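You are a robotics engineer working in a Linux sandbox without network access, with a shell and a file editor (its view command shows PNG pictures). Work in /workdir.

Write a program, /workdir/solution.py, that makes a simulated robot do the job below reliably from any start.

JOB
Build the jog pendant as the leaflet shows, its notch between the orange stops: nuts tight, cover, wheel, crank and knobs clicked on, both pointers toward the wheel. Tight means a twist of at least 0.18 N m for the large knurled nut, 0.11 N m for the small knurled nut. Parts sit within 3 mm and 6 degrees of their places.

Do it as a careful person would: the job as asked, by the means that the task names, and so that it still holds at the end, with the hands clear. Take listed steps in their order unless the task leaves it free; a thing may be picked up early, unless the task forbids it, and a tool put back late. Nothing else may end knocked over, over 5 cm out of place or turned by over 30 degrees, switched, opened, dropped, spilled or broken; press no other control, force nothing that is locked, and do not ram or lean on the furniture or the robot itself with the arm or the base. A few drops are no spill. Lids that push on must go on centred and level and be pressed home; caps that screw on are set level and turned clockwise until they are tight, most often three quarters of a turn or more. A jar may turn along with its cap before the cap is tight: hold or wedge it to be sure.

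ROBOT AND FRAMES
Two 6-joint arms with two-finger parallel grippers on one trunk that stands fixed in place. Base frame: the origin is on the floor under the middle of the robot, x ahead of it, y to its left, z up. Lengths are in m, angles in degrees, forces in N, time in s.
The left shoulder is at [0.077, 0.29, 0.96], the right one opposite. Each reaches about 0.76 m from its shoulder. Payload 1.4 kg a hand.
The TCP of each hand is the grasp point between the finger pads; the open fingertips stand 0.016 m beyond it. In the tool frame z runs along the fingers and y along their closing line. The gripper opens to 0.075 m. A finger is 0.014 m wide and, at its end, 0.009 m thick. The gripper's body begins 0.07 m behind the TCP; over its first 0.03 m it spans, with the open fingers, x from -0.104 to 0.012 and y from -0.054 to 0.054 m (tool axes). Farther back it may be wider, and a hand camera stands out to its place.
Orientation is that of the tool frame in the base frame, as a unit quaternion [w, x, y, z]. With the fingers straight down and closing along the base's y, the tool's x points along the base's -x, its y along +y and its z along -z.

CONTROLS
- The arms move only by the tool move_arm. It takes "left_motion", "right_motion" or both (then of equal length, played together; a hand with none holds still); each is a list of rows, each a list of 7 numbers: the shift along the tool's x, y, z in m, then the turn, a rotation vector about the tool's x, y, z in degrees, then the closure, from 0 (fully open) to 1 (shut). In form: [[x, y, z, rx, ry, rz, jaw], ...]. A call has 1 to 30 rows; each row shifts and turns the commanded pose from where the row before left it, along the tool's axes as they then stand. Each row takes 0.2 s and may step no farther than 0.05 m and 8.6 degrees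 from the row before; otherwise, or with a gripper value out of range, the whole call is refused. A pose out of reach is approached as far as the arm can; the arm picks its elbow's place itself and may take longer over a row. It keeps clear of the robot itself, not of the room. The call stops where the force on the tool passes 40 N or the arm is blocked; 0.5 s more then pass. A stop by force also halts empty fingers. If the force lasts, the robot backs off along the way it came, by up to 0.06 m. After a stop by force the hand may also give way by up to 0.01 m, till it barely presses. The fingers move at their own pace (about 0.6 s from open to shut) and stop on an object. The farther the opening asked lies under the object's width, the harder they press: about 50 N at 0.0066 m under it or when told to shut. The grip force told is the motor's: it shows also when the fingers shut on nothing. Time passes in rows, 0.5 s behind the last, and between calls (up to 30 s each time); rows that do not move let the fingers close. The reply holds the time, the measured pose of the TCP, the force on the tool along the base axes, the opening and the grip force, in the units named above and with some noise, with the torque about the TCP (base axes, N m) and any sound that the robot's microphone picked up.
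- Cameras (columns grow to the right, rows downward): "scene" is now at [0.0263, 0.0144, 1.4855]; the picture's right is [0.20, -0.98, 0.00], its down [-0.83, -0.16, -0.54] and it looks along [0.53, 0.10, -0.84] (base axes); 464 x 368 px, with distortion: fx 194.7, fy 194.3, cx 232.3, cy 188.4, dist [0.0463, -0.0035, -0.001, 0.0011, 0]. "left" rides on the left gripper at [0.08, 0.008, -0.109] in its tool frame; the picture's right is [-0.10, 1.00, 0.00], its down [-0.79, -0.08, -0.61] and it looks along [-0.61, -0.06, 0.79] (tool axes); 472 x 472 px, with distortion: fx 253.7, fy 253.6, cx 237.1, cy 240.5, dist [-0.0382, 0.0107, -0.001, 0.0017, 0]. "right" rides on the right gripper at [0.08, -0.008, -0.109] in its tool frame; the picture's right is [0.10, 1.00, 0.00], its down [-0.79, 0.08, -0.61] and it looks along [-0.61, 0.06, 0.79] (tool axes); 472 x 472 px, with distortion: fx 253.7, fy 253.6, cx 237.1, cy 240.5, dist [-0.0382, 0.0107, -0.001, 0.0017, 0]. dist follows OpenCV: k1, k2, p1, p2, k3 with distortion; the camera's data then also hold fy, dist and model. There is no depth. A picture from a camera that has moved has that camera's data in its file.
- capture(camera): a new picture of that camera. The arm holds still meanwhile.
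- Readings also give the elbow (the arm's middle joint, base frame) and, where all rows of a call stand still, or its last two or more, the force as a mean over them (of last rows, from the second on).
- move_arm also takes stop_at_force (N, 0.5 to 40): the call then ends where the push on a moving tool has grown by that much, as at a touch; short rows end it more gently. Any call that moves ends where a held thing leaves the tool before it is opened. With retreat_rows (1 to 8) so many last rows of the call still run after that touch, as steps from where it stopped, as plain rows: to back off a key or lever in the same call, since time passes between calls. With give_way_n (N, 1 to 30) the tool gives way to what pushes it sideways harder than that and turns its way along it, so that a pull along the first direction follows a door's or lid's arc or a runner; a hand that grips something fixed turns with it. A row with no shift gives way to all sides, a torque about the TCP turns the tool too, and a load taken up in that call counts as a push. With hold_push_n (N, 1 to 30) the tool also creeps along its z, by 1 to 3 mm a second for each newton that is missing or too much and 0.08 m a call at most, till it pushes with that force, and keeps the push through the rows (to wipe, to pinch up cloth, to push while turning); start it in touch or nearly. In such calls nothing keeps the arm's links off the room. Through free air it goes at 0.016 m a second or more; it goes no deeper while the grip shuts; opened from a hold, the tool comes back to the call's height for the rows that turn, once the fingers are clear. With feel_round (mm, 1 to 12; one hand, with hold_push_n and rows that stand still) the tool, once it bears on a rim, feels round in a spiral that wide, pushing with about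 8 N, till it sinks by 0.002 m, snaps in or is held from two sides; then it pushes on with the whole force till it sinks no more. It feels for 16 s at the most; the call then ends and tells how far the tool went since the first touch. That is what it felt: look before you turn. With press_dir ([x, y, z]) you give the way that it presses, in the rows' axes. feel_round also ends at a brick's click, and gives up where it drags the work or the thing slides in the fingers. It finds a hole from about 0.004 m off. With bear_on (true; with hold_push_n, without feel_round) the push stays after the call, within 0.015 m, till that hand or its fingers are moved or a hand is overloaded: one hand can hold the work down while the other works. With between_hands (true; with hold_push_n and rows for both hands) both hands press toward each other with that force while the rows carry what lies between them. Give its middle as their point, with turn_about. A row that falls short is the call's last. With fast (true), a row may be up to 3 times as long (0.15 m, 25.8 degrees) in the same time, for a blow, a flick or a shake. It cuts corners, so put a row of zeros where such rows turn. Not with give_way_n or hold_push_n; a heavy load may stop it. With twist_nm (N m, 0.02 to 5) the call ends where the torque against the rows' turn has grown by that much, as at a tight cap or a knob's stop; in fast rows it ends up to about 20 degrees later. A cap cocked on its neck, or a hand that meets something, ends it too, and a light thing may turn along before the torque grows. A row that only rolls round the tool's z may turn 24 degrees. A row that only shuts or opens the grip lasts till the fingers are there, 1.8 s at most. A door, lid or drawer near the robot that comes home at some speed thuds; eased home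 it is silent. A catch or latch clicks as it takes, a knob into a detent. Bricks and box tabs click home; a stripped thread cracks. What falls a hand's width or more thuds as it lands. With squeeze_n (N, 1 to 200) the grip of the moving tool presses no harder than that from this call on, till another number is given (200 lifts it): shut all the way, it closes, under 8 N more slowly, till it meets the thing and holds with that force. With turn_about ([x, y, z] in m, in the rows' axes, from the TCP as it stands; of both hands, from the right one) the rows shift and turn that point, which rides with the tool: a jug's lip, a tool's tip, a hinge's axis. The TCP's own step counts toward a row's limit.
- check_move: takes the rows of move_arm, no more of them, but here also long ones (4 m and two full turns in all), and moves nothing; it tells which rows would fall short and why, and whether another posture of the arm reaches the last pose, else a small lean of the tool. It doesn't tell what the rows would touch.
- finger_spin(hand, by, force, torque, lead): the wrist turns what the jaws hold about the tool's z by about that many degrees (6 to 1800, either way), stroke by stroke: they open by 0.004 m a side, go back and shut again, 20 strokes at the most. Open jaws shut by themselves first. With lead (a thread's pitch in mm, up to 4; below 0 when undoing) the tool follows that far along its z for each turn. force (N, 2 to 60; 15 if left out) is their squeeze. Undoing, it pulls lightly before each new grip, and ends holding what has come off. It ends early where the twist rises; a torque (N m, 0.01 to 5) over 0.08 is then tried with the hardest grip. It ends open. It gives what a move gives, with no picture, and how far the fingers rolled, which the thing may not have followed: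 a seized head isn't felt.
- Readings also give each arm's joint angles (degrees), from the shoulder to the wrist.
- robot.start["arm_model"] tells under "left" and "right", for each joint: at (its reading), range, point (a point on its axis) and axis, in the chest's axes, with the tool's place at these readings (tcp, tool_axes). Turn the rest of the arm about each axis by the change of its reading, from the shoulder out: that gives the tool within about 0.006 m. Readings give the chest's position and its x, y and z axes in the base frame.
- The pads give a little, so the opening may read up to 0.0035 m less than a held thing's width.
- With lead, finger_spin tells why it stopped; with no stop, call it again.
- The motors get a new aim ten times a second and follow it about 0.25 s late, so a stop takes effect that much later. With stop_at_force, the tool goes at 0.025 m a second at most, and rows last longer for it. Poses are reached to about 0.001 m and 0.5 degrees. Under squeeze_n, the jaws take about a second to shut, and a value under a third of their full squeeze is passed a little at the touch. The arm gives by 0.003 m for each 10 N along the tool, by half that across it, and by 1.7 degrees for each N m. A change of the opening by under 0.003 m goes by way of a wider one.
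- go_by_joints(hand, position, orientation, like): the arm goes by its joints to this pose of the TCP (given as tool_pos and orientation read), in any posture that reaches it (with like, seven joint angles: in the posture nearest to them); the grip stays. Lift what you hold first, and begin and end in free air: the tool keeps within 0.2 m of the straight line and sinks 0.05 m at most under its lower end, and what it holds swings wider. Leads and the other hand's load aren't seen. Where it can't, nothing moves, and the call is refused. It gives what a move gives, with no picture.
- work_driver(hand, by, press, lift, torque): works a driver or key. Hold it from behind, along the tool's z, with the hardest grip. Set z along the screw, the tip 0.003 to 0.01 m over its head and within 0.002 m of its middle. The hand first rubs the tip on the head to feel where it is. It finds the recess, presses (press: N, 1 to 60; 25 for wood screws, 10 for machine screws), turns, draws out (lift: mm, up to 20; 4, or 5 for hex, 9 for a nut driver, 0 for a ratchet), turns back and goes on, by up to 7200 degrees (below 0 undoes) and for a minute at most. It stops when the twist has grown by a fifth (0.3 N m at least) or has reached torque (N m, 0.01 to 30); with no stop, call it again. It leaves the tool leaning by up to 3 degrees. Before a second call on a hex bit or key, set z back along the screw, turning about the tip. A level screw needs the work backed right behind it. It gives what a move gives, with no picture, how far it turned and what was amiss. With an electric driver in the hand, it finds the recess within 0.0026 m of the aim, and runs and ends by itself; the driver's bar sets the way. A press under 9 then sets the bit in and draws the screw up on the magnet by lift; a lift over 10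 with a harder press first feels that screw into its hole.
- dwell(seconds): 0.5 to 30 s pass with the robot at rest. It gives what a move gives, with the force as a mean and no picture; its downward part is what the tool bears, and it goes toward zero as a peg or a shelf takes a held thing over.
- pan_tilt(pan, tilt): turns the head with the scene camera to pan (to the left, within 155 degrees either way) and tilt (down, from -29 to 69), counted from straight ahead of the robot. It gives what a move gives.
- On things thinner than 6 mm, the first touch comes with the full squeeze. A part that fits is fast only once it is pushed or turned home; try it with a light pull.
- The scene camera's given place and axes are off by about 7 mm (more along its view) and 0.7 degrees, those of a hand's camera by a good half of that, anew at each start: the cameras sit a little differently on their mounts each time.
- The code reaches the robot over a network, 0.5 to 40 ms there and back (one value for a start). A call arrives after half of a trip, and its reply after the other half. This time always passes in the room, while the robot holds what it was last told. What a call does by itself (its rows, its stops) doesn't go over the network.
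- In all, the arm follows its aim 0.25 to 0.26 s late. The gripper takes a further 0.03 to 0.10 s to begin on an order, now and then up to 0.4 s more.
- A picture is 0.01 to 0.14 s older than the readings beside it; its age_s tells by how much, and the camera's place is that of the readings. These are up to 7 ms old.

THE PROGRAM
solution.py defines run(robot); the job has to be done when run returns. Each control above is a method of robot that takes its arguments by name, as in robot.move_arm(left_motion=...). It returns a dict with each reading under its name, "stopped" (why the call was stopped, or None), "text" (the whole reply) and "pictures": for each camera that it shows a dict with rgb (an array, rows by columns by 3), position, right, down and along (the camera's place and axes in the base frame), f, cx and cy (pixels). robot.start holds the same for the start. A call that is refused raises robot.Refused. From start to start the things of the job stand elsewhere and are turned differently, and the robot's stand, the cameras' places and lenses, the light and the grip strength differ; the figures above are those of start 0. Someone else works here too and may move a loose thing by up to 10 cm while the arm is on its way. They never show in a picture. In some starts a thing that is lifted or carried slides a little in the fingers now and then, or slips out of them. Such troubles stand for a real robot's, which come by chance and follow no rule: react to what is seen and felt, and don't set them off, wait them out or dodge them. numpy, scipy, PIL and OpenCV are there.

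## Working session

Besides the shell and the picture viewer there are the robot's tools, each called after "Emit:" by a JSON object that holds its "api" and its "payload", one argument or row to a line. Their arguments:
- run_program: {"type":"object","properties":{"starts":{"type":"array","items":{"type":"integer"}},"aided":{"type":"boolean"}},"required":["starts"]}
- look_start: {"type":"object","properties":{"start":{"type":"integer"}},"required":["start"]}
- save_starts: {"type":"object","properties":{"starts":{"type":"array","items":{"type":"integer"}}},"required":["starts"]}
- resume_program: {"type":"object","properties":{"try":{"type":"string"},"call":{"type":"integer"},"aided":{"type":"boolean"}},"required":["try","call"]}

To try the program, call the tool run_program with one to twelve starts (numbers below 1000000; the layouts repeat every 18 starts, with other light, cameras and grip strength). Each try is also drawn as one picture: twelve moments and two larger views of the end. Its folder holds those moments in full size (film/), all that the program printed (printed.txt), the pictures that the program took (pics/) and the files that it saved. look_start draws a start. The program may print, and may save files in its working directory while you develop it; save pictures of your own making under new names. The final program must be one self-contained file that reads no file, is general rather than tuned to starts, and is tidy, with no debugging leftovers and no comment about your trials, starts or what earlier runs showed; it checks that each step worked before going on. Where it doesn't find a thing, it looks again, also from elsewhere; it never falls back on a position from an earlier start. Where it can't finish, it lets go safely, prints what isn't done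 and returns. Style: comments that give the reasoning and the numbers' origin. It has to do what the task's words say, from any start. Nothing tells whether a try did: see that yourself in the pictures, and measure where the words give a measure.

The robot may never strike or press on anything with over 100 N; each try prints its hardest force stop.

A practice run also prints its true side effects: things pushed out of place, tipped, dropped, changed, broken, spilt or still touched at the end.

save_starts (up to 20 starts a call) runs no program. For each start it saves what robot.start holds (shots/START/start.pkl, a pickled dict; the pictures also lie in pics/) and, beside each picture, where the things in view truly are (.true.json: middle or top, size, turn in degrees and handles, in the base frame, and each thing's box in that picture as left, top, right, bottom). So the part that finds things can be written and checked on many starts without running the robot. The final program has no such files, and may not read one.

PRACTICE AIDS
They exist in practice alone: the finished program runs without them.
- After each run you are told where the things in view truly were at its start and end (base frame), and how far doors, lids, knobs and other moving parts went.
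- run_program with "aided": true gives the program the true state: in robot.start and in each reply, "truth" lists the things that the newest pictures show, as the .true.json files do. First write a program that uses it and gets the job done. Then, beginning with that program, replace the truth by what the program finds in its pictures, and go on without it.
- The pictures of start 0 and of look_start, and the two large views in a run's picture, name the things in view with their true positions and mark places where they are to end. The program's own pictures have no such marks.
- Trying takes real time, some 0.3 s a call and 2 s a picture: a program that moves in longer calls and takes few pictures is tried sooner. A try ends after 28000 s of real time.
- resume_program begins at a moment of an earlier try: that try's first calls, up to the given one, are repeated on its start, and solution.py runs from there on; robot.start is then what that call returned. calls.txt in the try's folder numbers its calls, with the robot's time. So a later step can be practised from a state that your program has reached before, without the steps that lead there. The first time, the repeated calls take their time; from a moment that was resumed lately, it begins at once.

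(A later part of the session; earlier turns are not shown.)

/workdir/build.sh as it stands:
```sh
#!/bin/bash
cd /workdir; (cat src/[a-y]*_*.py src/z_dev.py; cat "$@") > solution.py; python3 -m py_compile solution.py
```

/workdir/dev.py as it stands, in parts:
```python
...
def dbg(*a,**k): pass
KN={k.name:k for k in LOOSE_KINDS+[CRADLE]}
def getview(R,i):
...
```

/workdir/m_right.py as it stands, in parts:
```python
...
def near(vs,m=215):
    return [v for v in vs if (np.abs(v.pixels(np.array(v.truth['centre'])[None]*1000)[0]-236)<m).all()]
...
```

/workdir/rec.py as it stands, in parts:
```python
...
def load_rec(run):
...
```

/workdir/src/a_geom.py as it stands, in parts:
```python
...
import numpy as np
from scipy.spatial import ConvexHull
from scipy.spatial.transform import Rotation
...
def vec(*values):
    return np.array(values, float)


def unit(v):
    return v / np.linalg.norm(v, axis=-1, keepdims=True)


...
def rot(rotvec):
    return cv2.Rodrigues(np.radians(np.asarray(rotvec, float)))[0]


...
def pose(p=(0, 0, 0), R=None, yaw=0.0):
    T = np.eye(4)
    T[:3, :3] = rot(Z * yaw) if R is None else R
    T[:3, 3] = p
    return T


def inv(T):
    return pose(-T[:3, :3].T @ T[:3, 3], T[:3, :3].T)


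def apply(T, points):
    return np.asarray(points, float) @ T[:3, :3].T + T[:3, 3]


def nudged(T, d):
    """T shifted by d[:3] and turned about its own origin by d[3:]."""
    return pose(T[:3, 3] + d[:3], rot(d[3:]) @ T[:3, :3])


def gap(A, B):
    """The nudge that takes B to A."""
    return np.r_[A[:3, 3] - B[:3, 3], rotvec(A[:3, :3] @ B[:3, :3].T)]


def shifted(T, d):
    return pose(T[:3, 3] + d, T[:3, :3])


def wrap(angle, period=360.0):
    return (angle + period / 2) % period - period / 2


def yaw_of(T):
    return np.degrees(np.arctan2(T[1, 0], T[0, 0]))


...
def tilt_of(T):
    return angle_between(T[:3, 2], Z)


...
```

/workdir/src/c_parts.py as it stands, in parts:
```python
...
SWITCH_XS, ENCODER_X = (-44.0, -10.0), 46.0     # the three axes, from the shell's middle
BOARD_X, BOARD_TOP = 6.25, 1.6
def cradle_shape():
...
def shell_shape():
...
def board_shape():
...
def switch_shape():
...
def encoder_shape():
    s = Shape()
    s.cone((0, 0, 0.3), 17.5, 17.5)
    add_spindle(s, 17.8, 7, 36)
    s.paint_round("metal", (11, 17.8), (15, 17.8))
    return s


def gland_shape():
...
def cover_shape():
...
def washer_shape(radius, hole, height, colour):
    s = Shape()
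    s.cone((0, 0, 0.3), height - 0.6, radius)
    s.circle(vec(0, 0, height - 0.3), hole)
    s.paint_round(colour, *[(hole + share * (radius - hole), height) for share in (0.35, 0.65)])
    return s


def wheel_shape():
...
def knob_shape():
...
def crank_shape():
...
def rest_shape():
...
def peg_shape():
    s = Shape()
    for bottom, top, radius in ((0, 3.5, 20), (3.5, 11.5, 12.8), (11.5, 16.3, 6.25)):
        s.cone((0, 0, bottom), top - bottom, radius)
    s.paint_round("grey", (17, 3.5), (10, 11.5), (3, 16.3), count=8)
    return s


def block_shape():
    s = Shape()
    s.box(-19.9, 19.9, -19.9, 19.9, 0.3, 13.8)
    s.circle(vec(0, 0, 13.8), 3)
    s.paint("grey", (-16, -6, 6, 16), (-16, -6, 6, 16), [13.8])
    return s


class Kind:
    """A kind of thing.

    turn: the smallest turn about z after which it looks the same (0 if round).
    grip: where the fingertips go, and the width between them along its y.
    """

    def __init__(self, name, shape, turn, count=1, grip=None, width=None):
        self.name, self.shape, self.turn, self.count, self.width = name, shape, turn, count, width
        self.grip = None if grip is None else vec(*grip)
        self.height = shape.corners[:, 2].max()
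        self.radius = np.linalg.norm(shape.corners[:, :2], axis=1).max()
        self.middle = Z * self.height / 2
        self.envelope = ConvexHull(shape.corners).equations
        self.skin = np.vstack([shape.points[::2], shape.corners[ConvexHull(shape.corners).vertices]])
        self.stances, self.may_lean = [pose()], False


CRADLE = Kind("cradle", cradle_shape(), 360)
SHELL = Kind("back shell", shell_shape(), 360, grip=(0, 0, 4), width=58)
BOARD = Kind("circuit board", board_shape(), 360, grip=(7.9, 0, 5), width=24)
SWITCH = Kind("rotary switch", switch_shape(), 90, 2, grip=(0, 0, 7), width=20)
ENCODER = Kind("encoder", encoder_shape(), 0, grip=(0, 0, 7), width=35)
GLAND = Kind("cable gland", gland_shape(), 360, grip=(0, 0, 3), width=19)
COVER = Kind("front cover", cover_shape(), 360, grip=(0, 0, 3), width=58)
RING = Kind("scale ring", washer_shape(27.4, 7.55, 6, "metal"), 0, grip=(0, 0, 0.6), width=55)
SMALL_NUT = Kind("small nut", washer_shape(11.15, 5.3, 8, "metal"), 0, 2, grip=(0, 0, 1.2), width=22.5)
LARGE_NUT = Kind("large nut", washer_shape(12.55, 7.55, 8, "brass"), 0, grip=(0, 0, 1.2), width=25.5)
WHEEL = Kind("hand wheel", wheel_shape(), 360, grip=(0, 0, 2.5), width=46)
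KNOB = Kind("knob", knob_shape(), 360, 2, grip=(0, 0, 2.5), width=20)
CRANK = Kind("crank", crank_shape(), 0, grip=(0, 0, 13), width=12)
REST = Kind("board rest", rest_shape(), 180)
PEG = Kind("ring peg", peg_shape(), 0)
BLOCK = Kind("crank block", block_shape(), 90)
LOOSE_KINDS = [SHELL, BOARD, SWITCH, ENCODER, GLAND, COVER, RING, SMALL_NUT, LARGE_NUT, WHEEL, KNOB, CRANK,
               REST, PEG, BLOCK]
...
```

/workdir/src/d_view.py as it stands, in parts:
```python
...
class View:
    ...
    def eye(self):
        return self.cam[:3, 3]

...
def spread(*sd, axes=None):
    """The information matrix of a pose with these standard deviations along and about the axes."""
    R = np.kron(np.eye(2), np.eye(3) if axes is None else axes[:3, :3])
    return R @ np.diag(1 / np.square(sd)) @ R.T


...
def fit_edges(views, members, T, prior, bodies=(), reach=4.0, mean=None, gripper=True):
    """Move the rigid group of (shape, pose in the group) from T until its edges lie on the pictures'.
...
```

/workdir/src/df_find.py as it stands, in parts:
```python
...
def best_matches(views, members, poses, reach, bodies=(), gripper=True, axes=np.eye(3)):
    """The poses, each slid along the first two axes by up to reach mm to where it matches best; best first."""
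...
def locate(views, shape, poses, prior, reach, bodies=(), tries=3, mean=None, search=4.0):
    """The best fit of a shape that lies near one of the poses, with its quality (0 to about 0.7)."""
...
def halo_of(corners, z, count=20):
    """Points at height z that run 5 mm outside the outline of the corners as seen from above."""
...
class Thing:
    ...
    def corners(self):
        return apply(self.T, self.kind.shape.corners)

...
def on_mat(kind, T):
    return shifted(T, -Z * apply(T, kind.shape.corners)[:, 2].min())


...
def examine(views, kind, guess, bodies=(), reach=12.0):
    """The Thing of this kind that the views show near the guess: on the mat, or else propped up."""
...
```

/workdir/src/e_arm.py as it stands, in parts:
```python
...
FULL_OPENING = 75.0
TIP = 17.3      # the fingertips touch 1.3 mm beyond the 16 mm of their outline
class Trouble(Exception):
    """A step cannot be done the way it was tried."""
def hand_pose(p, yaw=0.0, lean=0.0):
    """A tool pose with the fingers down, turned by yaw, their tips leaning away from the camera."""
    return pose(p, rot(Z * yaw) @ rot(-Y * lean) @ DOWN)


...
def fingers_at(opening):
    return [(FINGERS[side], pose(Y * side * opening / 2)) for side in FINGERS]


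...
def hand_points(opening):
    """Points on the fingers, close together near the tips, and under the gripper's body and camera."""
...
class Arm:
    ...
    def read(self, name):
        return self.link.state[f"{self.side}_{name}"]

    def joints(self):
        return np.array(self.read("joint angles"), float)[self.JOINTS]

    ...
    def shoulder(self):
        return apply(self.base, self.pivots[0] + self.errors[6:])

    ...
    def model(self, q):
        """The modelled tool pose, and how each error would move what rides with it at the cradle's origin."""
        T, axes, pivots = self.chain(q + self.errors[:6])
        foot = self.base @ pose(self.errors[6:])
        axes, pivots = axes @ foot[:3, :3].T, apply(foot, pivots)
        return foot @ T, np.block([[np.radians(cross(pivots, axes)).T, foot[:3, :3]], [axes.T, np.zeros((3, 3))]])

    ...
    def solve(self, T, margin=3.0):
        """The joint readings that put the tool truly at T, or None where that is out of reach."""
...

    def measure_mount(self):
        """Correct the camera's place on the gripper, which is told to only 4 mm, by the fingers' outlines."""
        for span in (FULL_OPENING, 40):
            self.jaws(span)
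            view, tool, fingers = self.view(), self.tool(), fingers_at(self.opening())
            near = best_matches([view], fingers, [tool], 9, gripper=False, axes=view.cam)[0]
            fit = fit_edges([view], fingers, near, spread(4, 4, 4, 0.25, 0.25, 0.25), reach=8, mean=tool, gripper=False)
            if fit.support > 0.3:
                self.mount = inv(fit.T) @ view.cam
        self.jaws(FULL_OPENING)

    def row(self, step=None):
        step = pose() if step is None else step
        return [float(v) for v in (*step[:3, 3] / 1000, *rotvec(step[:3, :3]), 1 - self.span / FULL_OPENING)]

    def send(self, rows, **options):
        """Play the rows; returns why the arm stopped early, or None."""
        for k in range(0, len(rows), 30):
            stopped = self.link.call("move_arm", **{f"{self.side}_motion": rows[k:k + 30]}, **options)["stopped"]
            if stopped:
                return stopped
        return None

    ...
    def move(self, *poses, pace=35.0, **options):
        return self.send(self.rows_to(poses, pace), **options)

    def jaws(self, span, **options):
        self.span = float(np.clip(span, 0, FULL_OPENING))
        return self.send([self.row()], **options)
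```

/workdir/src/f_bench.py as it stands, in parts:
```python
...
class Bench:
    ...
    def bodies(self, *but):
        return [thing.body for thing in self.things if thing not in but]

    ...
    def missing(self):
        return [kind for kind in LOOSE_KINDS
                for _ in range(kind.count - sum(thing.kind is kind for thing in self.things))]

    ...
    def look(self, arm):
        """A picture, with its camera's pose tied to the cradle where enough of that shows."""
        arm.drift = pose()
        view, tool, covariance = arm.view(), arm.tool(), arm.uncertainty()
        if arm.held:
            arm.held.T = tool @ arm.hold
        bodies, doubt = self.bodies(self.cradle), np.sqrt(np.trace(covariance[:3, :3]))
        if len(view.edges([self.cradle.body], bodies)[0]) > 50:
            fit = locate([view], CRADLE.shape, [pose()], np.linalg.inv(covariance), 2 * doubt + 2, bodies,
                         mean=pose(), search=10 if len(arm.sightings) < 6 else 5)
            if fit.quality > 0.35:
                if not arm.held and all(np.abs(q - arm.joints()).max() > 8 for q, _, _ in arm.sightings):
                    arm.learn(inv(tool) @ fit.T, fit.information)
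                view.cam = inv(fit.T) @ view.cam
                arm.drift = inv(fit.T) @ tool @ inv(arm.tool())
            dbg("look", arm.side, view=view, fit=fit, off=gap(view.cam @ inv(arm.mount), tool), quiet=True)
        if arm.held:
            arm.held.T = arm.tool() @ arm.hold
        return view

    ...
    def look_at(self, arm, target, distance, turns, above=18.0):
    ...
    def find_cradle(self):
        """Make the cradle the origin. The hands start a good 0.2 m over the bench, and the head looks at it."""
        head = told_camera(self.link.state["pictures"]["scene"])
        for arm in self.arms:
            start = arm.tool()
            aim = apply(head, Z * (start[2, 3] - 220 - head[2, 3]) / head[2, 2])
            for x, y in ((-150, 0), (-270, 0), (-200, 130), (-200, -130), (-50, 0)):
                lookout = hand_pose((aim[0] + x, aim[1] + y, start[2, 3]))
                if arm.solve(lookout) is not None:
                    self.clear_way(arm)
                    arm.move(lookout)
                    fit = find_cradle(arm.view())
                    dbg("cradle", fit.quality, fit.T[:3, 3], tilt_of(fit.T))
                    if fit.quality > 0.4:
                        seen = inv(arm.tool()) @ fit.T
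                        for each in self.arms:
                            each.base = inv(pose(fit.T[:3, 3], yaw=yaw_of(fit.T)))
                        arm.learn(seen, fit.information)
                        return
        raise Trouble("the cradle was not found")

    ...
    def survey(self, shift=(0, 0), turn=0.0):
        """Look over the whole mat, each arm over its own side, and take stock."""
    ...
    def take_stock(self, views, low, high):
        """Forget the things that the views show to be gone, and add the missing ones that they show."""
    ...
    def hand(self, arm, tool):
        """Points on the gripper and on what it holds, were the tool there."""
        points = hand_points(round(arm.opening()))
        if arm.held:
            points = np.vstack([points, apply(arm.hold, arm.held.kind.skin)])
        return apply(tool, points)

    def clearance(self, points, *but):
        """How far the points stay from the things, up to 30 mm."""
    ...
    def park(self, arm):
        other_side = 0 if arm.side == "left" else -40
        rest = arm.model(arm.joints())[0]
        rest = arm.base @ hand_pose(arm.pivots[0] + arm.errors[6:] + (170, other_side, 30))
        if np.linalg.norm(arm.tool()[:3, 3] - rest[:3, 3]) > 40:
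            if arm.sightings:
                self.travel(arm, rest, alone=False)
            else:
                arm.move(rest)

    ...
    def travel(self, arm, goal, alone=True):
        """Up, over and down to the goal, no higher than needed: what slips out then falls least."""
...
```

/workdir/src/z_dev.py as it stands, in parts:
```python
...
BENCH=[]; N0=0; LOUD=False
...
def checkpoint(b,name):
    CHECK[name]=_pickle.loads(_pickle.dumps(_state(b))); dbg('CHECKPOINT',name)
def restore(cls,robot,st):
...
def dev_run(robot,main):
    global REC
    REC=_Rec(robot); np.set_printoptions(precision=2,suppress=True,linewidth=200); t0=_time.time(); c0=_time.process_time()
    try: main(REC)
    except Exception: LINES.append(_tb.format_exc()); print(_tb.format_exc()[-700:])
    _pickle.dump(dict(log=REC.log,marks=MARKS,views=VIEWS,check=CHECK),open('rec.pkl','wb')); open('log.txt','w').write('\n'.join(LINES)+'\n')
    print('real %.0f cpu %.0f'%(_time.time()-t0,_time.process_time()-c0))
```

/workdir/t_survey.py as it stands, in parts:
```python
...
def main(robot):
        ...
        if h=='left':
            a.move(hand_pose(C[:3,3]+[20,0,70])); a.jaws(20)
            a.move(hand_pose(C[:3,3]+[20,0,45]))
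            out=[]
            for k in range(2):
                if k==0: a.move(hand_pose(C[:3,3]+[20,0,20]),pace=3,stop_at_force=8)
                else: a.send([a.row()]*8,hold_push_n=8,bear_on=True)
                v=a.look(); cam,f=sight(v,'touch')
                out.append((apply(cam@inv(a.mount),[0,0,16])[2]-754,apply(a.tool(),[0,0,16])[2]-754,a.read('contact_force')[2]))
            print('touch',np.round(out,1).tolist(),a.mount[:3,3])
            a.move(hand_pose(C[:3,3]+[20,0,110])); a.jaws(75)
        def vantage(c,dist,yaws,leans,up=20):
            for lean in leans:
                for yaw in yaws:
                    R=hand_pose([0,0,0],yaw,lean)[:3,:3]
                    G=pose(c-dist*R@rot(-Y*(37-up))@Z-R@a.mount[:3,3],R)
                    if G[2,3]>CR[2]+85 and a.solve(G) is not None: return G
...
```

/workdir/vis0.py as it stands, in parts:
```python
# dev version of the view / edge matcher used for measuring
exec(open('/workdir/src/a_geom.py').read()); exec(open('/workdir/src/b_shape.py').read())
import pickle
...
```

View /workdir/v/a.png

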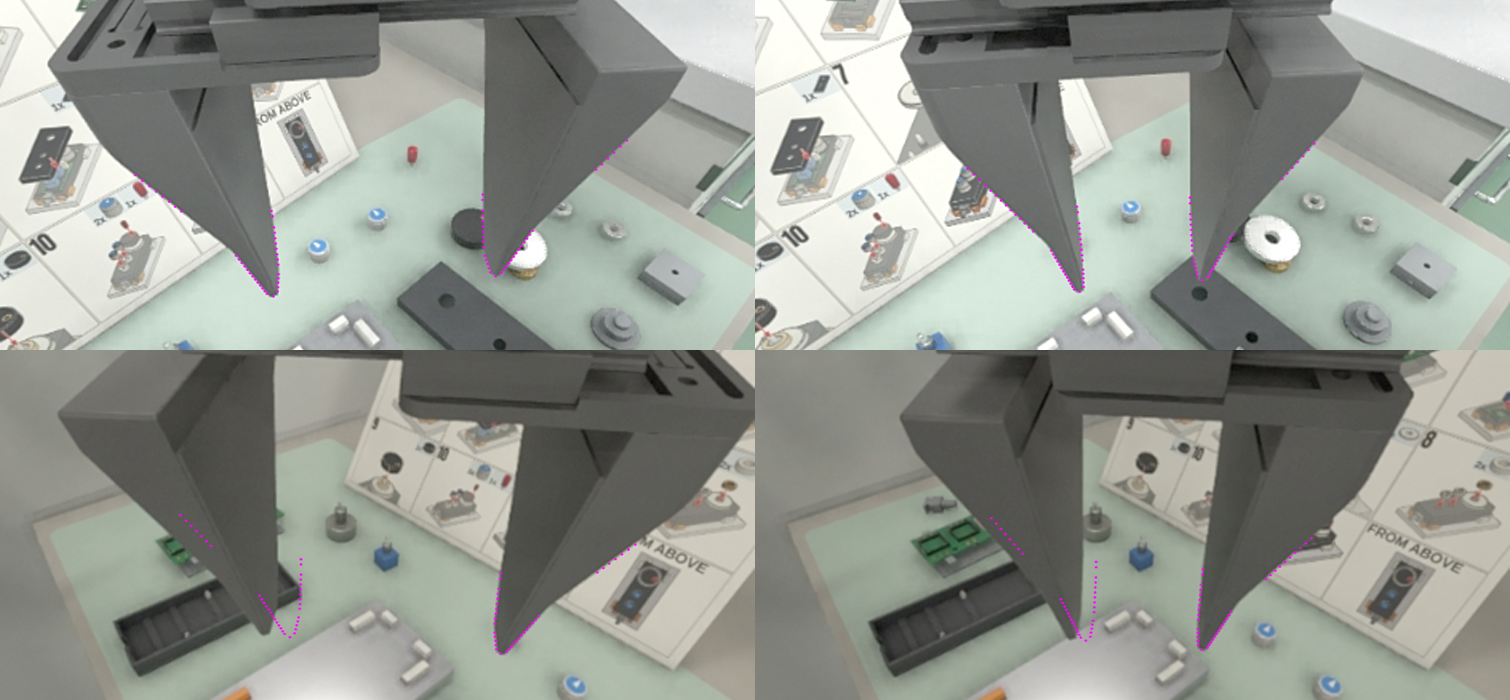

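```bash
cd /workdir && python3 - <<'EOF'
def sub(p,a,b):
    s=open(p).read(); assert a in s,(p,a); open(p,'w').write(s.replace(a,b))
p='src/e_arm.py'
s=open(p).read(); i=s.index("    def measure_mount"); j=s.index("    def row(self")
s=s[:i]+'''    def measure_mount(self):
        """Correct the camera's place on the gripper, which is told to only 4 mm, by the fingers' outlines."""
        information = spread(6, 6, 6, 0.25, 0.25, 0.25)
        for span in (FULL_OPENING, 45, 20):
            self.jaws(span)
            view, tool, fingers = self.view(), self.tool(), fingers_at(span)
            nearer = unit(view.eye - tool[:3, 3])
            starts = best_matches([view], fingers, [shifted(tool, nearer * d) for d in range(-18, 19, 3)], 14,
                                  gripper=False, axes=view.cam)
            fit = max((fit_edges([view], fingers, T, information, reach=6, mean=tool, gripper=False) for T in starts[:4]),
                      key=lambda fit: fit.support)
            if fit.support > 0.5:
                self.mount, information = inv(fit.T) @ view.cam, information + fit.information / 4
            dbg("mount", self.side, self.mount[:3, 3], fit.support, quiet=True)
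        self.jaws(FULL_OPENING)

'''+s[j:]
open(p,'w').write(s)
p='src/f_bench.py'
sub(p,'''                lookout = hand_pose((aim[0] + x, aim[1] + y, start[2, 3]))
                if arm.solve(lookout) is not None:
''','''                lookouts = [hand_pose((aim[0] + x - 2 * lean, aim[1] + y, start[2, 3]), 0, lean) for lean in (0, 15, 30)]
                for lookout in [T for T in lookouts if arm.solve(T) is not None][:1]:
''')
sub(p,"if fit.quality > 0.35:","if fit.quality > 0.46:")
sub(p,"        rest = arm.model(arm.joints())[0]\n","")
p='src/c_parts.py'
s=open(p).read(); i=s.index("class Kind:"); j=s.index("LOOSE_KINDS")
s=s[:i]+'''class Kind:
    """A kind of thing.

    turn: the smallest turn about z after which it looks the same (0 if round).
    grips: each the place of the fingertips, the width between them, and the yaws of the tool that suit.
    """

    def __init__(self, name, shape, turn, grips=(), count=1):
        self.name, self.shape, self.turn, self.grips, self.count = name, shape, turn, grips, count
        self.height = shape.corners[:, 2].max()
        self.radius = np.linalg.norm(shape.corners[:, :2], axis=1).max()
        self.middle = Z * self.height / 2
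        self.envelope = ConvexHull(shape.corners).equations
        self.skin = np.vstack([shape.points[::2], shape.corners[ConvexHull(shape.corners).vertices]])
        self.stances, self.may_lean = [pose()], False


ACROSS, ALONG, ALL_ROUND = (0, 180), (90, 270), range(0, 360, 15)
CRADLE = Kind("cradle", cradle_shape(), 360)
SHELL = Kind("back shell", shell_shape(), 360, [((x, 0, 5), 57.7, ACROSS) for x in (0, -22, 22)])
BOARD = Kind("circuit board", board_shape(), 360, [((7.9, 0, 6), 23.8, ACROSS), ((7.9, 0, 9), 10.8, ALONG)])
SWITCH = Kind("rotary switch", switch_shape(), 90, [((0, 0, 8), 19.8, ACROSS + ALONG)], count=2)
ENCODER = Kind("encoder", encoder_shape(), 0, [((0, 0, 8), 35, ALL_ROUND)])
GLAND = Kind("cable gland", gland_shape(), 360, [((0, 0, 5.5), 18.8, ACROSS)])
COVER = Kind("front cover", cover_shape(), 360, [((x, 0, 2), 57.8, ACROSS) for x in (0, -22, 22)])
RING = Kind("scale ring", washer_shape(27.4, 7.55, 6, "metal"), 0, [((0, 0, 0.3), 54.8, ALL_ROUND)])
SMALL_NUT = Kind("small nut", washer_shape(11.15, 5.3, 8, "metal"), 0, [((0, 0, 0.3), 22.3, ALL_ROUND)], count=2)
LARGE_NUT = Kind("large nut", washer_shape(12.55, 7.55, 8, "brass"), 0, [((0, 0, 0.3), 25.1, ALL_ROUND)])
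WHEEL = Kind("hand wheel", wheel_shape(), 360, [((0, 0, 0.3), 45.6, ALL_ROUND)])
KNOB = Kind("knob", knob_shape(), 360, [((0, 0, 3), 19.8, ALL_ROUND)], count=2)
CRANK = Kind("crank", crank_shape(), 0, [((0, 0, 13), 12, ALL_ROUND)])
REST = Kind("board rest", rest_shape(), 180)
PEG = Kind("ring peg", peg_shape(), 0)
BLOCK = Kind("crank block", block_shape(), 90)
'''+s[j:]
open(p,'w').write(s)
EOF
cat > src/g_plan.py <<'EOF'


# ---------------------------------------------------------------------------
# Choosing the arm and the grasp that take a thing from where it is to where it should go.
# ---------------------------------------------------------------------------

FINGERTIPS = np.array([(x, 0, TIP) for x in (-5.4, 5.4)])


class Errand:
    """An arm, its tool's pose in the thing's frame, the width gripped, the opening to come with, and the goal."""

    def __init__(self, cost, arm, grasp, width, opening, goal):
        self.cost, self.arm, self.grasp, self.width, self.opening, self.goal = cost, arm, grasp, width, opening, goal


def lowest_tip(tool, opening=0.0):
    return min(apply(tool, FINGERTIPS + Y * y)[:, 2].min() for y in (-opening / 2, opening / 2))


def grasps(thing, lean):
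    """The grasps with this lean against the thing's own upright: (cost, tool pose in its frame, width)."""
    for rank, (tips, width, yaws) in enumerate(thing.kind.grips):
        for yaw in yaws:
            grasp = hand_pose(vec(*tips) + 4 * Z, yaw, lean) @ pose(Z * (4 - TIP))      # about the pads' lower end
            if abs(lean) < 60:
                grasp = shifted(grasp, Z * max(0.0, tips[2] - lowest_tip(grasp)))
            under = 0.3 - lowest_tip(thing.T @ grasp, width + 8)
            if under < 3.5 and (thing.T @ grasp)[2, 2] < -0.5:
                yield 0.5 * bool(rank), shifted(grasp, thing.T[2, :3] * max(0.0, under)), width


class Planner:
    """Weighs up hand poses for one thing. A cost of 1 is a slight drawback, 10 a real risk."""

    def __init__(self, bench, thing):
        self.bench, self.thing, self.known = bench, thing, {}

    def room_for(self, tool, width, gaps):
        """The opening that leaves the most room on both sides of the fingers, and that room."""
        def room(gap):
            points = apply(tool, hand_points(round(width + 2 * gap)))
            return min(self.bench.clearance(points, self.thing), points[:, 2][points[:, 2] > -99][len(points) // 2:].min())
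        shut = room(0) + 1.5
        return max((min(gap, room(gap), shut), min(width + 2 * gap, FULL_OPENING)) for gap in gaps)

    def effort(self, arm, tool, width, gaps, rise):
        """The cost of working at this pose and of rising from it, with the best opening; None if it can't be."""
        key = (arm.side, width, gaps, *np.round(tool[:3] * (20, 20, 20, 1)).ravel())
        if key not in self.known:
            self.known[key] = None
            q = arm.solve(tool) if abs(wrap(yaw_of(tool @ pose(yaw=180)) - arm.bearing(tool[:3, 3]))) < 135 else None
            if q is not None and arm.solve(shifted(tool, Z * rise), margin=1.0) is not None:
                room, opening = self.room_for(tool, width, gaps)
                overshoot = self.bench.overshoot(tool)
                if room > -2 and overshoot < 25:
                    cost = (q[5] / 100) ** 4 + (q[5] / 150) ** 2 + ((q[4] - 90) / 35) ** 2 + (max(0, 45 - q[2]) / 20) ** 2
                    cost += (max(0, max(gaps) - room) / 2.5) ** 2 + (max(0, overshoot) / 6) ** 2
                    self.known[key] = cost, opening
        return self.known[key]

    def best(self, goals, rise, stiffness, fits=None):
        """The cheapest errand to one of the (cost, pose) goals, cheapest first. Leaning by stiffness degrees costs 1."""
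        best, upright = None, tilt_of(self.thing.T) < 45
        for lean in sorted(range(-30, 51, 10) if upright else range(-130, 131, 10), key=abs):
            base, picks = (lean / stiffness) ** 2 if upright else abs(lean) / 30, []
            if best and base >= best.cost:
                break
            for arm, (extra, grasp, width) in itertools.product(self.bench.arms, grasps(self.thing, lean)):
                effort = self.effort(arm, self.thing.T @ grasp, width, (3, 4.5, 7), 40)
                if effort:
                    picks.append(Errand(base + extra + effort[0], arm, grasp, width, effort[1], None))
            for pick in sorted(picks, key=lambda pick: pick.cost):
                for cost, goal in goals:
                    if best and pick.cost + cost >= best.cost:
                        break
                    effort = (not fits or fits(goal)) and self.effort(pick.arm, goal @ pick.grasp, pick.width, (2.5,), rise)
                    if effort and (not best or pick.cost + cost + effort[0] < best.cost):
                        best = Errand(pick.cost + cost + effort[0], pick.arm, pick.grasp, pick.width, pick.opening, goal)
        return best

    def aside(self, fitter):
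        """An errand to a free place on the mat, from which the arm called fitter can take it on upright."""
        kind, spots = self.thing.kind, self.bench.mat
        yaws = range(0, 360, 15 if kind.radius > 50 else 30)
        goals = []
        for spot in spots:
            far = np.linalg.norm(spot - fitter.shoulder[:2])
            cost = max(0, far - 500, 280 - far) / 15 + np.linalg.norm(spot - self.thing.T[:2, 3]) / 200
            bearing = fitter.bearing(np.r_[spot, 0])
            for yaw in yaws if cost < 5 else ():
                twist = max(0, abs(wrap(yaw - bearing)) - 95) / 5 + abs(wrap(yaw)) / 180 if kind.turn == 360 else 0
                goals.append((cost + twist, pose(np.r_[spot, 0], yaw=yaw)))
        goals.sort(key=lambda goal: goal[0])
        free = {}

        def fits(goal):
            key = (*goal[:2, 3], round(yaw_of(goal)) % 180 if kind.radius > 30 else 0)
            if key not in free:
                halo = halo_of(apply(goal, kind.shape.corners), 0)
                free[key] = (self.bench.clearance(apply(goal, kind.skin), self.thing) > (9 if kind.radius > 50 else 18)
                             and np.linalg.norm(halo[:, None, :2] - spots, axis=2).min(axis=1).max() < 12)
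            return free[key]
        return self.best([goal for goal in goals if goal[0] < 6 and fits(goal[1])][:150], 30, 20)
EOF
cat > src/h_job.py <<'EOF'


# ---------------------------------------------------------------------------
# The job.
# ---------------------------------------------------------------------------

class Seat:
    """Where a part belongs: on which earlier part, at which place of that, and how it gets there.

    entries: heights above the seat at which it starts to go over or into something, the last the tight one.
    """

    def __init__(self, name, kind, parent, at, entries, push, stiffness=15):
        self.name, self.kind, self.parent, self.at = name, kind, parent, vec(*at)
        self.entries, self.push, self.stiffness = entries, push, stiffness


SEATS = [
    Seat("shell", SHELL, "cradle", (0, 0, 14), [9], 8),
    Seat("board", BOARD, "shell", (BOARD_X, 0, 7), [10.5], 8),
    Seat("near switch", SWITCH, "board", (SWITCH_XS[0] - BOARD_X, 0, BOARD_TOP), [5], 8),
    Seat("far switch", SWITCH, "board", (SWITCH_XS[1] - BOARD_X, 0, BOARD_TOP), [5], 8),
    Seat("encoder", ENCODER, "board", (ENCODER_X - BOARD_X, 0, BOARD_TOP), [5], 8),
    Seat("gland", GLAND, "shell", (-84.9, 0, 5.6), [12], 8),
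    Seat("cover", COVER, "shell", (0, 0, 17.5), [37, 18], 20, 8),
    Seat("ring", RING, "encoder", (0, 0, 21.4), [25, 15], 5),
    Seat("near nut", SMALL_NUT, "near switch", (0, 0, 21.4), [19, 9], 5),
    Seat("far nut", SMALL_NUT, "far switch", (0, 0, 21.4), [19, 9], 5),
    Seat("large nut", LARGE_NUT, "encoder", (0, 0, 27.4), [19, 9], 5),
    Seat("wheel", WHEEL, "encoder", (0, 0, 37), [9], 20, 10),
    Seat("near knob", KNOB, "near switch", (0, 0, 31), [9], 20, 10),
    Seat("far knob", KNOB, "far switch", (0, 0, 31), [9], 20, 10),
    Seat("crank", CRANK, "wheel", (0, -15, 5.7), [8], 15),
]


class Job(Bench):
    def __init__(self, robot):
        super().__init__(robot)
        self.seated = {"cradle": self.cradle}

    def place_of(self, seat):
        parent = self.seated[seat.parent]
        yaw = yaw_of(parent.T if seat.parent in ("cradle", "shell", "board") else self.seated["shell"].T)
        at = parent.T[:3, 3] + rot(Z * (yaw_of(parent.T) if parent.kind.turn == 360 else 0)) @ seat.at
        return pose(at, yaw=yaw)

    # --- Finding a thing

    def refit(self, views, thing, prior, reach=3.0, mean=None):
        """Correct the thing's pose from the views; returns the quality of the fit."""
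        fit = locate(views, thing.kind.shape, [thing.T], prior, reach, self.bodies(thing), mean=mean)
        if fit.quality > 0.3:
            thing.T, thing.quality = fit.T, fit.quality
        return fit.quality

    def nearer_arm(self, point):
        return min(self.arms, key=lambda arm: np.linalg.norm(point - arm.shoulder))

    def inspect(self, thing, arm):
        """Look at the thing closely from two sides; tells whether it is still there."""
        views = self.look_at(arm, thing.middle, 205 + thing.kind.radius / 2, (-35, 35))
        if views:
            seen = examine(views[::-1], thing.kind, thing.T, self.bodies(thing), 9)
            dbg("inspect", thing.kind.name, seen.quality, gap(seen.T, thing.T), "tilt", tilt_of(seen.T), seen.middle, view=views[-1])
            if seen.quality > 0.36:
                thing.T, thing.quality = seen.T, seen.quality
                return True
        self.things.remove(thing)
        return False

    def search(self, kind, near):
        """Look again for a thing: round where it last was, then over the whole mat from changing places."""
        if near is not None:
            views = []
            for dx, dy in ((0, 0), (70, 60), (70, -60), (-70, 60), (-70, -60)):
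                target = near * (1, 1, 0) + (dx, dy, 0)
                views += self.look_at(self.nearer_arm(target), target, 250, [dy / 3])
                if len(views) in (1, 3, 5):
                    self.take_stock(views, near[:2] - 170, near[:2] + 170)
                    if kind not in self.missing():
                        return
        for shift, turn in (((0, 0), 25), ((40, 45), -25), ((-30, -40), 0)):
            if self.loose(kind):
                return
            self.survey(shift, turn)

    def fetch(self, kind):
        """A loose thing of the kind, freshly seen."""
        for _ in range(4):
            if not self.loose(kind):
                self.search(kind, None)
            if not self.loose(kind):
                break
            thing = min(self.loose(kind), key=lambda thing: np.linalg.norm(thing.middle))
            if self.inspect(thing, self.nearer_arm(thing.middle + Y * -40)):
                return thing
            self.search(kind, thing.middle)
        raise Trouble(f"the {kind.name} was not found")

    # --- Taking and leaving

    def press(self, arm, force, rows, **options):
        """Sink straight down until the hand bears on something with that force."""
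        down = [float(v) for v in -arm.tool()[2, :3]]
        return arm.send([arm.row()] * rows, hold_push_n=force, press_dir=down, **options)

    def reach(self, arm, goal, tolerance=1.5):
        """Move, and move again while the readings are off by more than the tolerance."""
        for _ in range(4):
            stopped = arm.move(goal, pace=12)
            if stopped:
                raise Trouble(f"the {arm.side} hand was stopped: {stopped}")
            if np.linalg.norm(gap(arm.tool(), goal)[:3]) < tolerance:
                break

    def pick(self, thing, errand):
        arm, kind = errand.arm, thing.kind
        flat = tilt_of(thing.T) < 3 and thing.T[2, 3] < 3.5
        arm.jaws(errand.opening, squeeze_n=200)

        def wanted():
            return thing.T @ errand.grasp

        # Hover with the tips just over the thing's body, and get right above it by the camera.
        hover = min(thing.corners[:, 2].max() - lowest_tip(wanted()), 16) + 7
        self.travel(arm, shifted(wanted(), Z * hover))
        for attempt in range(4):
            view = self.look(arm)
            loose = spread(4, 4, 2, 0.5, 0.5, 4) if flat else spread(4, 4, 3, 2, 2, 3)
            quality = self.refit([view], thing, loose, 6)
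            miss = gap(shifted(wanted(), Z * hover), arm.tool())
            dbg("hover", quality, miss, view=view)
            if quality < 0.3:
                raise Trouble(f"the {kind.name} is no longer where it was")
            if np.linalg.norm(miss[:2]) < 1.5 and np.linalg.norm(miss[3:]) < 2.5:
                break
            arm.move(shifted(wanted(), Z * hover), pace=12)

        # Heights are the least sure, so the tips feel for the mat where they can get at it.
        floor = shifted(wanted(), -Z * lowest_tip(wanted(), errand.opening))
        if flat and kind is not BOARD and self.clearance(self.hand(arm, floor), thing) > 1:
            for attempt in range(3):
                self.reach(arm, shifted(wanted(), Z * (7 - lowest_tip(wanted()))), 4)
                self.press(arm, 4, 6)
                view = self.look(arm)
                error = lowest_tip(arm.tool())
                view.cam, arm.drift = shifted(view.cam, -Z * error), shifted(arm.drift, -Z * error)
                thing.T = on_mat(kind, thing.T)
                quality = self.refit([view], thing, spread(3, 3, 0.3, 0.5, 0.5, 3))
                miss = gap(wanted(), arm.tool())
                dbg("touch", error, quality, miss, view=view)
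                if np.linalg.norm(miss[:2]) < 2.5:
                    break
            if lowest_tip(wanted()) > 1:
                self.reach(arm, wanted())
        else:
            self.reach(arm, wanted())

        arm.jaws(0)
        dbg("grip", arm.opening(), errand.width, arm.read("gripper_force"))
        if not -4.5 < arm.opening() - errand.width < 2:
            arm.jaws(errand.opening)
            raise Trouble(f"the fingers did not get the {kind.name} properly")
        hold = inv(arm.tool()) @ thing.T
        arm.held, arm.hold = thing, shifted(hold, -Y * apply(hold, apply(errand.grasp, Z * TIP))[1])
        self.check_hold(arm, self.look(arm), spread(1.5, 0.4, 0.7, 1.5, 1.5, 3))
        arm.move(shifted(arm.tool(), Z * 20), pace=8)
        self.check_hold(arm, self.look(arm))

    def check_hold(self, arm, view, prior=spread(0.7, 0.3, 0.4, 0.7, 1.5, 0.7)):
        """See how the thing sits in the fingers now; it may slide in the pads' plane."""
        thing, tool = arm.held, view.cam @ inv(arm.mount)
        axes = np.kron(np.eye(2), tool[:3, :3])
        quality = self.refit([view], thing, axes @ prior @ axes.T)
        hold = inv(tool) @ thing.T
        dbg("hold", quality, gap(hold, arm.hold), "open", arm.opening(), view=view)
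        if quality < 0.25:
            raise Trouble(f"the {thing.kind.name} is no longer seen in the fingers")
        arm.hold = hold

    def release(self, arm, gap=2.5):
        thing = arm.held
        thing.T = arm.tool() @ arm.hold
        arm.jaws(arm.opening() + 2 * gap + 2)
        arm.held = None
        return thing

    def put_down(self, errand):
        arm = errand.arm
        self.travel(arm, shifted(errand.goal, Z * 10) @ inv(arm.hold))
        self.check_hold(arm, self.look(arm))
        self.press(arm, 4, 8)
        thing = self.release(arm, 4)
        thing.T = on_mat(thing.kind, thing.T)
        arm.move(shifted(arm.tool(), Z * 25), pace=8)

    # --- Fitting

    def align(self, arm, seat, height, turn):
        """Bring the held part to that height over its seat, by pictures that show both."""
        parent = self.seated[seat.parent]
        for attempt in range(5):
            view = self.look(arm)
            self.check_hold(arm, view)
            if parent is not self.cradle:
                before = parent.T
                quality = self.refit([view], parent, spread(0.3, 0.3, 0.05, 0.05, 0.05, 0.3), 2)
                dbg("parent", quality, gap(parent.T, before), quiet=True)
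            goal = shifted(self.place_of(seat), Z * height) @ pose(yaw=turn)
            miss = gap(goal, arm.held.T)
            dbg("align", seat.name, height, miss, view=view)
            if np.linalg.norm(miss[:2]) < 0.9 and np.linalg.norm(miss[3:]) * seat.kind.radius < 60 and abs(miss[2]) < 4:
                break
            miss *= 0.75 if np.linalg.norm(miss[:3]) < 4 else 1
            arm.move(nudged(arm.held.T, miss) @ inv(arm.hold), pace=8)

    def standing(self, arm, seat):
        """How far the held part is from its seat."""
        view = self.look(arm)
        self.check_hold(arm, view, spread(0.7, 0.3, 1, 0.7, 1.5, 0.7))
        miss = gap(arm.held.T, self.place_of(seat))
        dbg("standing", seat.name, miss, "tilt", tilt_of(arm.held.T), vec(*arm.read("contact_force")), view=view)
        return miss

    def insert(self, seat, errand):
        arm = errand.arm
        turn = yaw_of(inv(self.place_of(seat)) @ errand.goal)
        self.travel(arm, shifted(errand.goal, Z * (seat.entries[0] + 7)) @ inv(arm.hold))
        for entry in seat.entries:
            self.align(arm, seat, entry + 5, turn)
        checkpoint(self, seat.name + " over")
        self.press(arm, min(seat.push, 8), 6 + int(seat.entries[-1] / 2))
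        if self.standing(arm, seat)[2] > 1.5:
            self.press(arm, seat.push, 5, feel_round=3)
            self.standing(arm, seat)
        checkpoint(self, seat.name + " in")
        thing = self.release(arm)
        thing.fixed, self.seated[seat.name] = True, thing
        arm.move(shifted(arm.tool(), Z * 30), pace=8)
        view = self.look(arm)
        quality = self.refit([view], thing, spread(1, 1, 2, 1.5, 1.5, 2))
        dbg("seated", seat.name, quality, gap(thing.T, self.place_of(seat)), thing.T[:3, 3], view=view)

    def mount(self, seat):
        for attempt in range(4):
            thing = self.fetch(seat.kind)
            planner, place = Planner(self, thing), self.place_of(seat)
            goals = [(0, place @ pose(yaw=yaw)) for yaw in range(0, 360, seat.kind.turn or 15)]
            errand = planner.best(goals, seat.entries[0] + 10, seat.stiffness)
            if errand is None or errand.cost > 8:
                detour = planner.aside(self.nearer_arm(place[:3, 3]))
                if detour and (errand is None or detour.cost + 3 < errand.cost):
                    dbg("relay", thing.kind.name, detour.arm.side, detour.cost, detour.goal[:3, 3], yaw_of(detour.goal))
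                    self.pick(thing, detour)
                    self.put_down(detour)
                    continue
            if errand is None:
                raise Trouble(f"no arm can take the {seat.kind.name} to its place")
            tool = thing.T @ errand.grasp
            dbg("errand", seat.name, errand.arm.side, errand.cost, "yaw", yaw_of(tool @ pose(yaw=180)), "lean", 180 - tilt_of(errand.grasp), "open", errand.opening)
            self.pick(thing, errand)
            self.insert(seat, errand)
            return
EOF
cat > t_job.py <<'EOF'
def main(robot):
    b=Job(robot); BENCH[:]=[b]
    b.find_cradle(); b.survey(); checkpoint(b,'survey')
    for seat in SEATS[:8]:
        b.mount(seat); checkpoint(b,seat.name)
def run(robot): dev_run(robot,main)
EOF
sed -i 's/            return min(self.bench.clearance(points, self.thing), .*/            return min(self.bench.clearance(points, self.thing), points[hand_points(0)[:, 2] < -20, 2].min() - 3)/' src/g_plan.py
./build.sh t_job.py
cat > t.py <<'EOF'
from dev import *
import time,pickle
exec(open('src/z_dev.py').read())
class Rb: start={}
R=load_rec('012_start0'); st=R['check']['survey']; st['seated']={'cradle':0}
b=restore(Job,Rb,st); print(len(b.mat))
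for seat in SEATS:
    t0=time.time(); th=b.loose(seat.kind)[0]; pl=Planner(b,th); place=b.place_of(seat)
    e=pl.best([(0,place@pose(yaw=y)) for y in range(0,360,seat.kind.turn or 15)],seat.entries[0]+10,seat.stiffness); t1=time.time()
    d=pl.aside(b.arms[0])
    f=lambda e:e and (e.arm.side,round(e.cost,1),round(yaw_of(th.T@e.grasp@pose(yaw=180))),round(180-tilt_of(e.grasp)),e.opening,e.goal[:2,3].round(),round(yaw_of(e.goal)))
    print(seat.name,f(e),round(t1-t0,1),'|',f(d),round(time.time()-t1,1))
    th.T=place; th.fixed=True; b.seated[seat.name]=th
EOF
python3 t.py
```

```text
1310
shell ('left', np.float64(0.0), -4, 0, 71.7, array([0., 0.]), 0) 0.1 | ('left', np.float64(0.0), -4, 0, 71.7, array([ 50., 115.]), 0) 12.9
board ('left', np.float64(2.6), 113, 0, 37.8, array([6., 0.]), 0) 0.2 | ('left', np.float64(2.3), 23, 20, 24.8, array([110., 190.]), 60) 16.3
near switch ('left', np.float64(0.1), 30, 0, 33.8, array([-44.,   0.]), 0) 0.1 | ('left', np.float64(0.1), 30, 0, 33.8, array([ 35., 280.]), 0) 1.6
far switch ('left', np.float64(8.2), -22, 40, 33.8, array([-10.,   0.]), 90) 0.3 | ('left', np.float64(5.6), -22, 40, 33.8, array([95., 85.]), 60) 1.7
encoder ('left', np.float64(4.0), -30, 30, 49, array([46.,  0.]), 0) 1.8 | ('left', np.float64(3.1), -15, 30, 49, array([ 95., 100.]), 0) 1.8
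gland None 0.2 | ('left', np.float64(2.0), -23, 0, 32.8, array([-40., 295.]), -60) 2.3
cover ('left', np.float64(0.6), 3, 0, 71.8, array([0., 0.]), 0) 0.1 | ('right', np.float64(0.2), 3, 0, 71.8, array([ -10., -110.]), 0) 11.9
ring ('left', np.float64(1.6), 2, 10, 68.8, array([46.,  0.]), 0) 1.5 | ('right', np.float64(0.3), 17, 0, 68.8, array([ -55., -140.]), 30) 1.5
near nut ('right', np.float64(1.4), 15, 10, 36.3, array([-44.,   0.]), 45) 1.2 | ('right', np.float64(1.0), 60, 0, 36.3, array([ -40., -140.]), -30) 1.6
far nut ('right', np.float64(2.7), 30, 20, 36.3, array([-10.,   0.]), 15) 1.6 | ('right', np.float64(0.6), 30, 0, 36.3, array([ -70., -170.]), 0) 1.4
large nut ('right', np.float64(4.7), 14, 30, 39.1, array([46.,  0.]), 30) 2.5 | ('right', np.float64(0.3), 16, 0, 39.1, array([ -55., -155.]), 30) 1.6
wheel ('left', np.float64(9.1), -37, 30, 59.6, array([46.,  0.]), 0) 1.9 | ('right', np.float64(0.8), 83, 0, 59.6, array([ -10., -110.]), 0) 1.1
near knob ('right', np.float64(9.1), 47, 30, 33.8, array([-44.,   0.]), 0) 1.1 | ('right', np.float64(2.8), 32, 30, 33.8, array([  5., -95.]), 0) 1.1
far knob ('left', np.float64(24.2), -23, 40, 33.8, array([-10.,   0.]), 0) 1.2 | ('right', np.float64(10.5), 37, 50, 33.8, array([ 20., -80.]), 0) 1.4
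crank ('right', np.float64(4.0), 30, 30, 26, array([ 46., -15.]), 15) 1.3 | ('right', np.float64(1.9), 15, 20, 26, array([  5., -95.]), 30) 1.5
```

```bash
cd /workdir && cat > sub.py <<'EOF'
def sub(p,a,b,n=1):
    p='/workdir/src/'+p; s=open(p).read(); assert s.count(a)>=1,(p,a); open(p,'w').write(s.replace(a,b))
def between(p,a,b,new):
    p='/workdir/src/'+p; s=open(p).read(); i=s.index(a); j=s.index(b,i) if b else len(s); open(p,'w').write(s[:i]+new+s[j:])
EOF
python3 - <<'EOF'
from sub import *
between('g_plan.py','    def best(self','',"""    def best(self, goals, rise, stiffness):
        \"\"\"The cheapest errand to one of the (cost, pose) goals, cheapest first. Leaning by stiffness degrees costs 1.\"\"\"
        best, upright = None, tilt_of(self.thing.T) < 45
        for lean in sorted(range(-30, 51, 10) if upright else range(-130, 131, 10), key=abs):
            base, picks = (lean / stiffness) ** 2 if upright else abs(lean) / 30, []
            if best and base >= best.cost:
                break
            for arm, (extra, grasp, width) in itertools.product(self.bench.arms, grasps(self.thing, lean)):
                effort = self.effort(arm, self.thing.T @ grasp, width, (3, 4.5, 7), 40)
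                if effort:
                    picks.append(Errand(base + extra + effort[0], arm, grasp, width, effort[1], None))
            for pick in sorted(picks, key=lambda pick: pick.cost)[:12]:
                for cost, goal in goals:
                    if best and pick.cost + cost >= best.cost:
                        break
                    effort = self.effort(pick.arm, goal @ pick.grasp, pick.width, (2.5,), rise)
                    if effort and (not best or pick.cost + cost + effort[0] < best.cost):
                        best = Errand(pick.cost + cost + effort[0], pick.arm, pick.grasp, pick.width, pick.opening, goal)
        return best

    def aside(self, fitter):
        \"\"\"An errand to a free place on the mat from which the arm called fitter can take the thing upright.\"\"\"
        kind, spots, goals = self.thing.kind, self.bench.mat, []
        on_mat_map = cKDTree(spots)
        far = np.linalg.norm(spots - fitter.shoulder[:2], axis=1)
        costs = np.maximum(0, np.maximum(far - 490, 290 - far)) / 15 + np.linalg.norm(spots - self.thing.T[:2, 3], axis=1) / 200
        others = cKDTree(np.vstack([apply(other.T, other.kind.skin)[:, :2]
                                    for other in self.bench.things if other is not self.thing]))
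        inside = np.array([self.bench.clearance(np.array([[*spot, z] for z in (2, 8)]), self.thing) < 1 for spot in spots])
        for yaw in range(0, 360, 15 if kind.radius > 50 else 30):
            corners = apply(pose(yaw=yaw), kind.shape.corners)
            outline = spots[:, None] + np.vstack([halo_of(corners, 0, 30)[:, :2] * share for share in (1, 0.5)])
            free = (others.query(outline)[0].min(axis=1) > (6 if kind.radius > 50 else 14)) & ~inside
            free &= (on_mat_map.query(outline)[0].max(axis=1) < 11) & (costs < 6)
            for k in sorted(np.flatnonzero(free), key=costs.__getitem__)[:12]:
                twist = max(0, abs(wrap(yaw - fitter.bearing(np.r_[spots[k], 0]))) - 95) / 5 + abs(wrap(yaw)) / 180
                goals.append((costs[k] + twist * (kind.turn == 360), pose(np.r_[spots[k], 0], yaw=yaw)))
        return self.best(sorted(goals, key=lambda goal: goal[0]), 30, 20)
""")
sub('a_geom.py','from scipy.spatial import ConvexHull','from scipy.spatial import ConvexHull, cKDTree')
EOF
python3 t.py | cut -c1-220 | head -7; ./build.sh t_job.py
```

```text
1310
shell ('left', np.float64(0.0), -4, 0, 71.7, array([0., 0.]), 0) 0.1 | ('left', np.float64(0.0), -4, 0, 71.7, array([ 50., 115.]), 0) 3.7
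board ('left', np.float64(2.6), 113, 0, 37.8, array([6., 0.]), 0) 0.2 | ('left', np.float64(2.4), 23, 20, 24.8, array([ 95., 175.]), 60) 4.4
near switch ('left', np.float64(0.1), 30, 0, 33.8, array([-44.,   0.]), 0) 0.1 | ('left', np.float64(0.1), 30, 0, 33.8, array([ 35., 280.]), 0) 1.8
far switch ('left', np.float64(8.2), -22, 40, 33.8, array([-10.,   0.]), 90) 0.4 | ('left', np.float64(5.6), -22, 40, 33.8, array([80., 85.]), 60) 2.2
encoder ('left', np.float64(4.0), -30, 30, 49, array([46.,  0.]), 0) 2.3 | ('left', np.float64(3.1), -15, 30, 49, array([ 80., 100.]), 0) 2.3
gland None 0.3 | ('left', np.float64(1.8), -23, 0, 32.8, array([-25., 295.]), 90) 2.9
```

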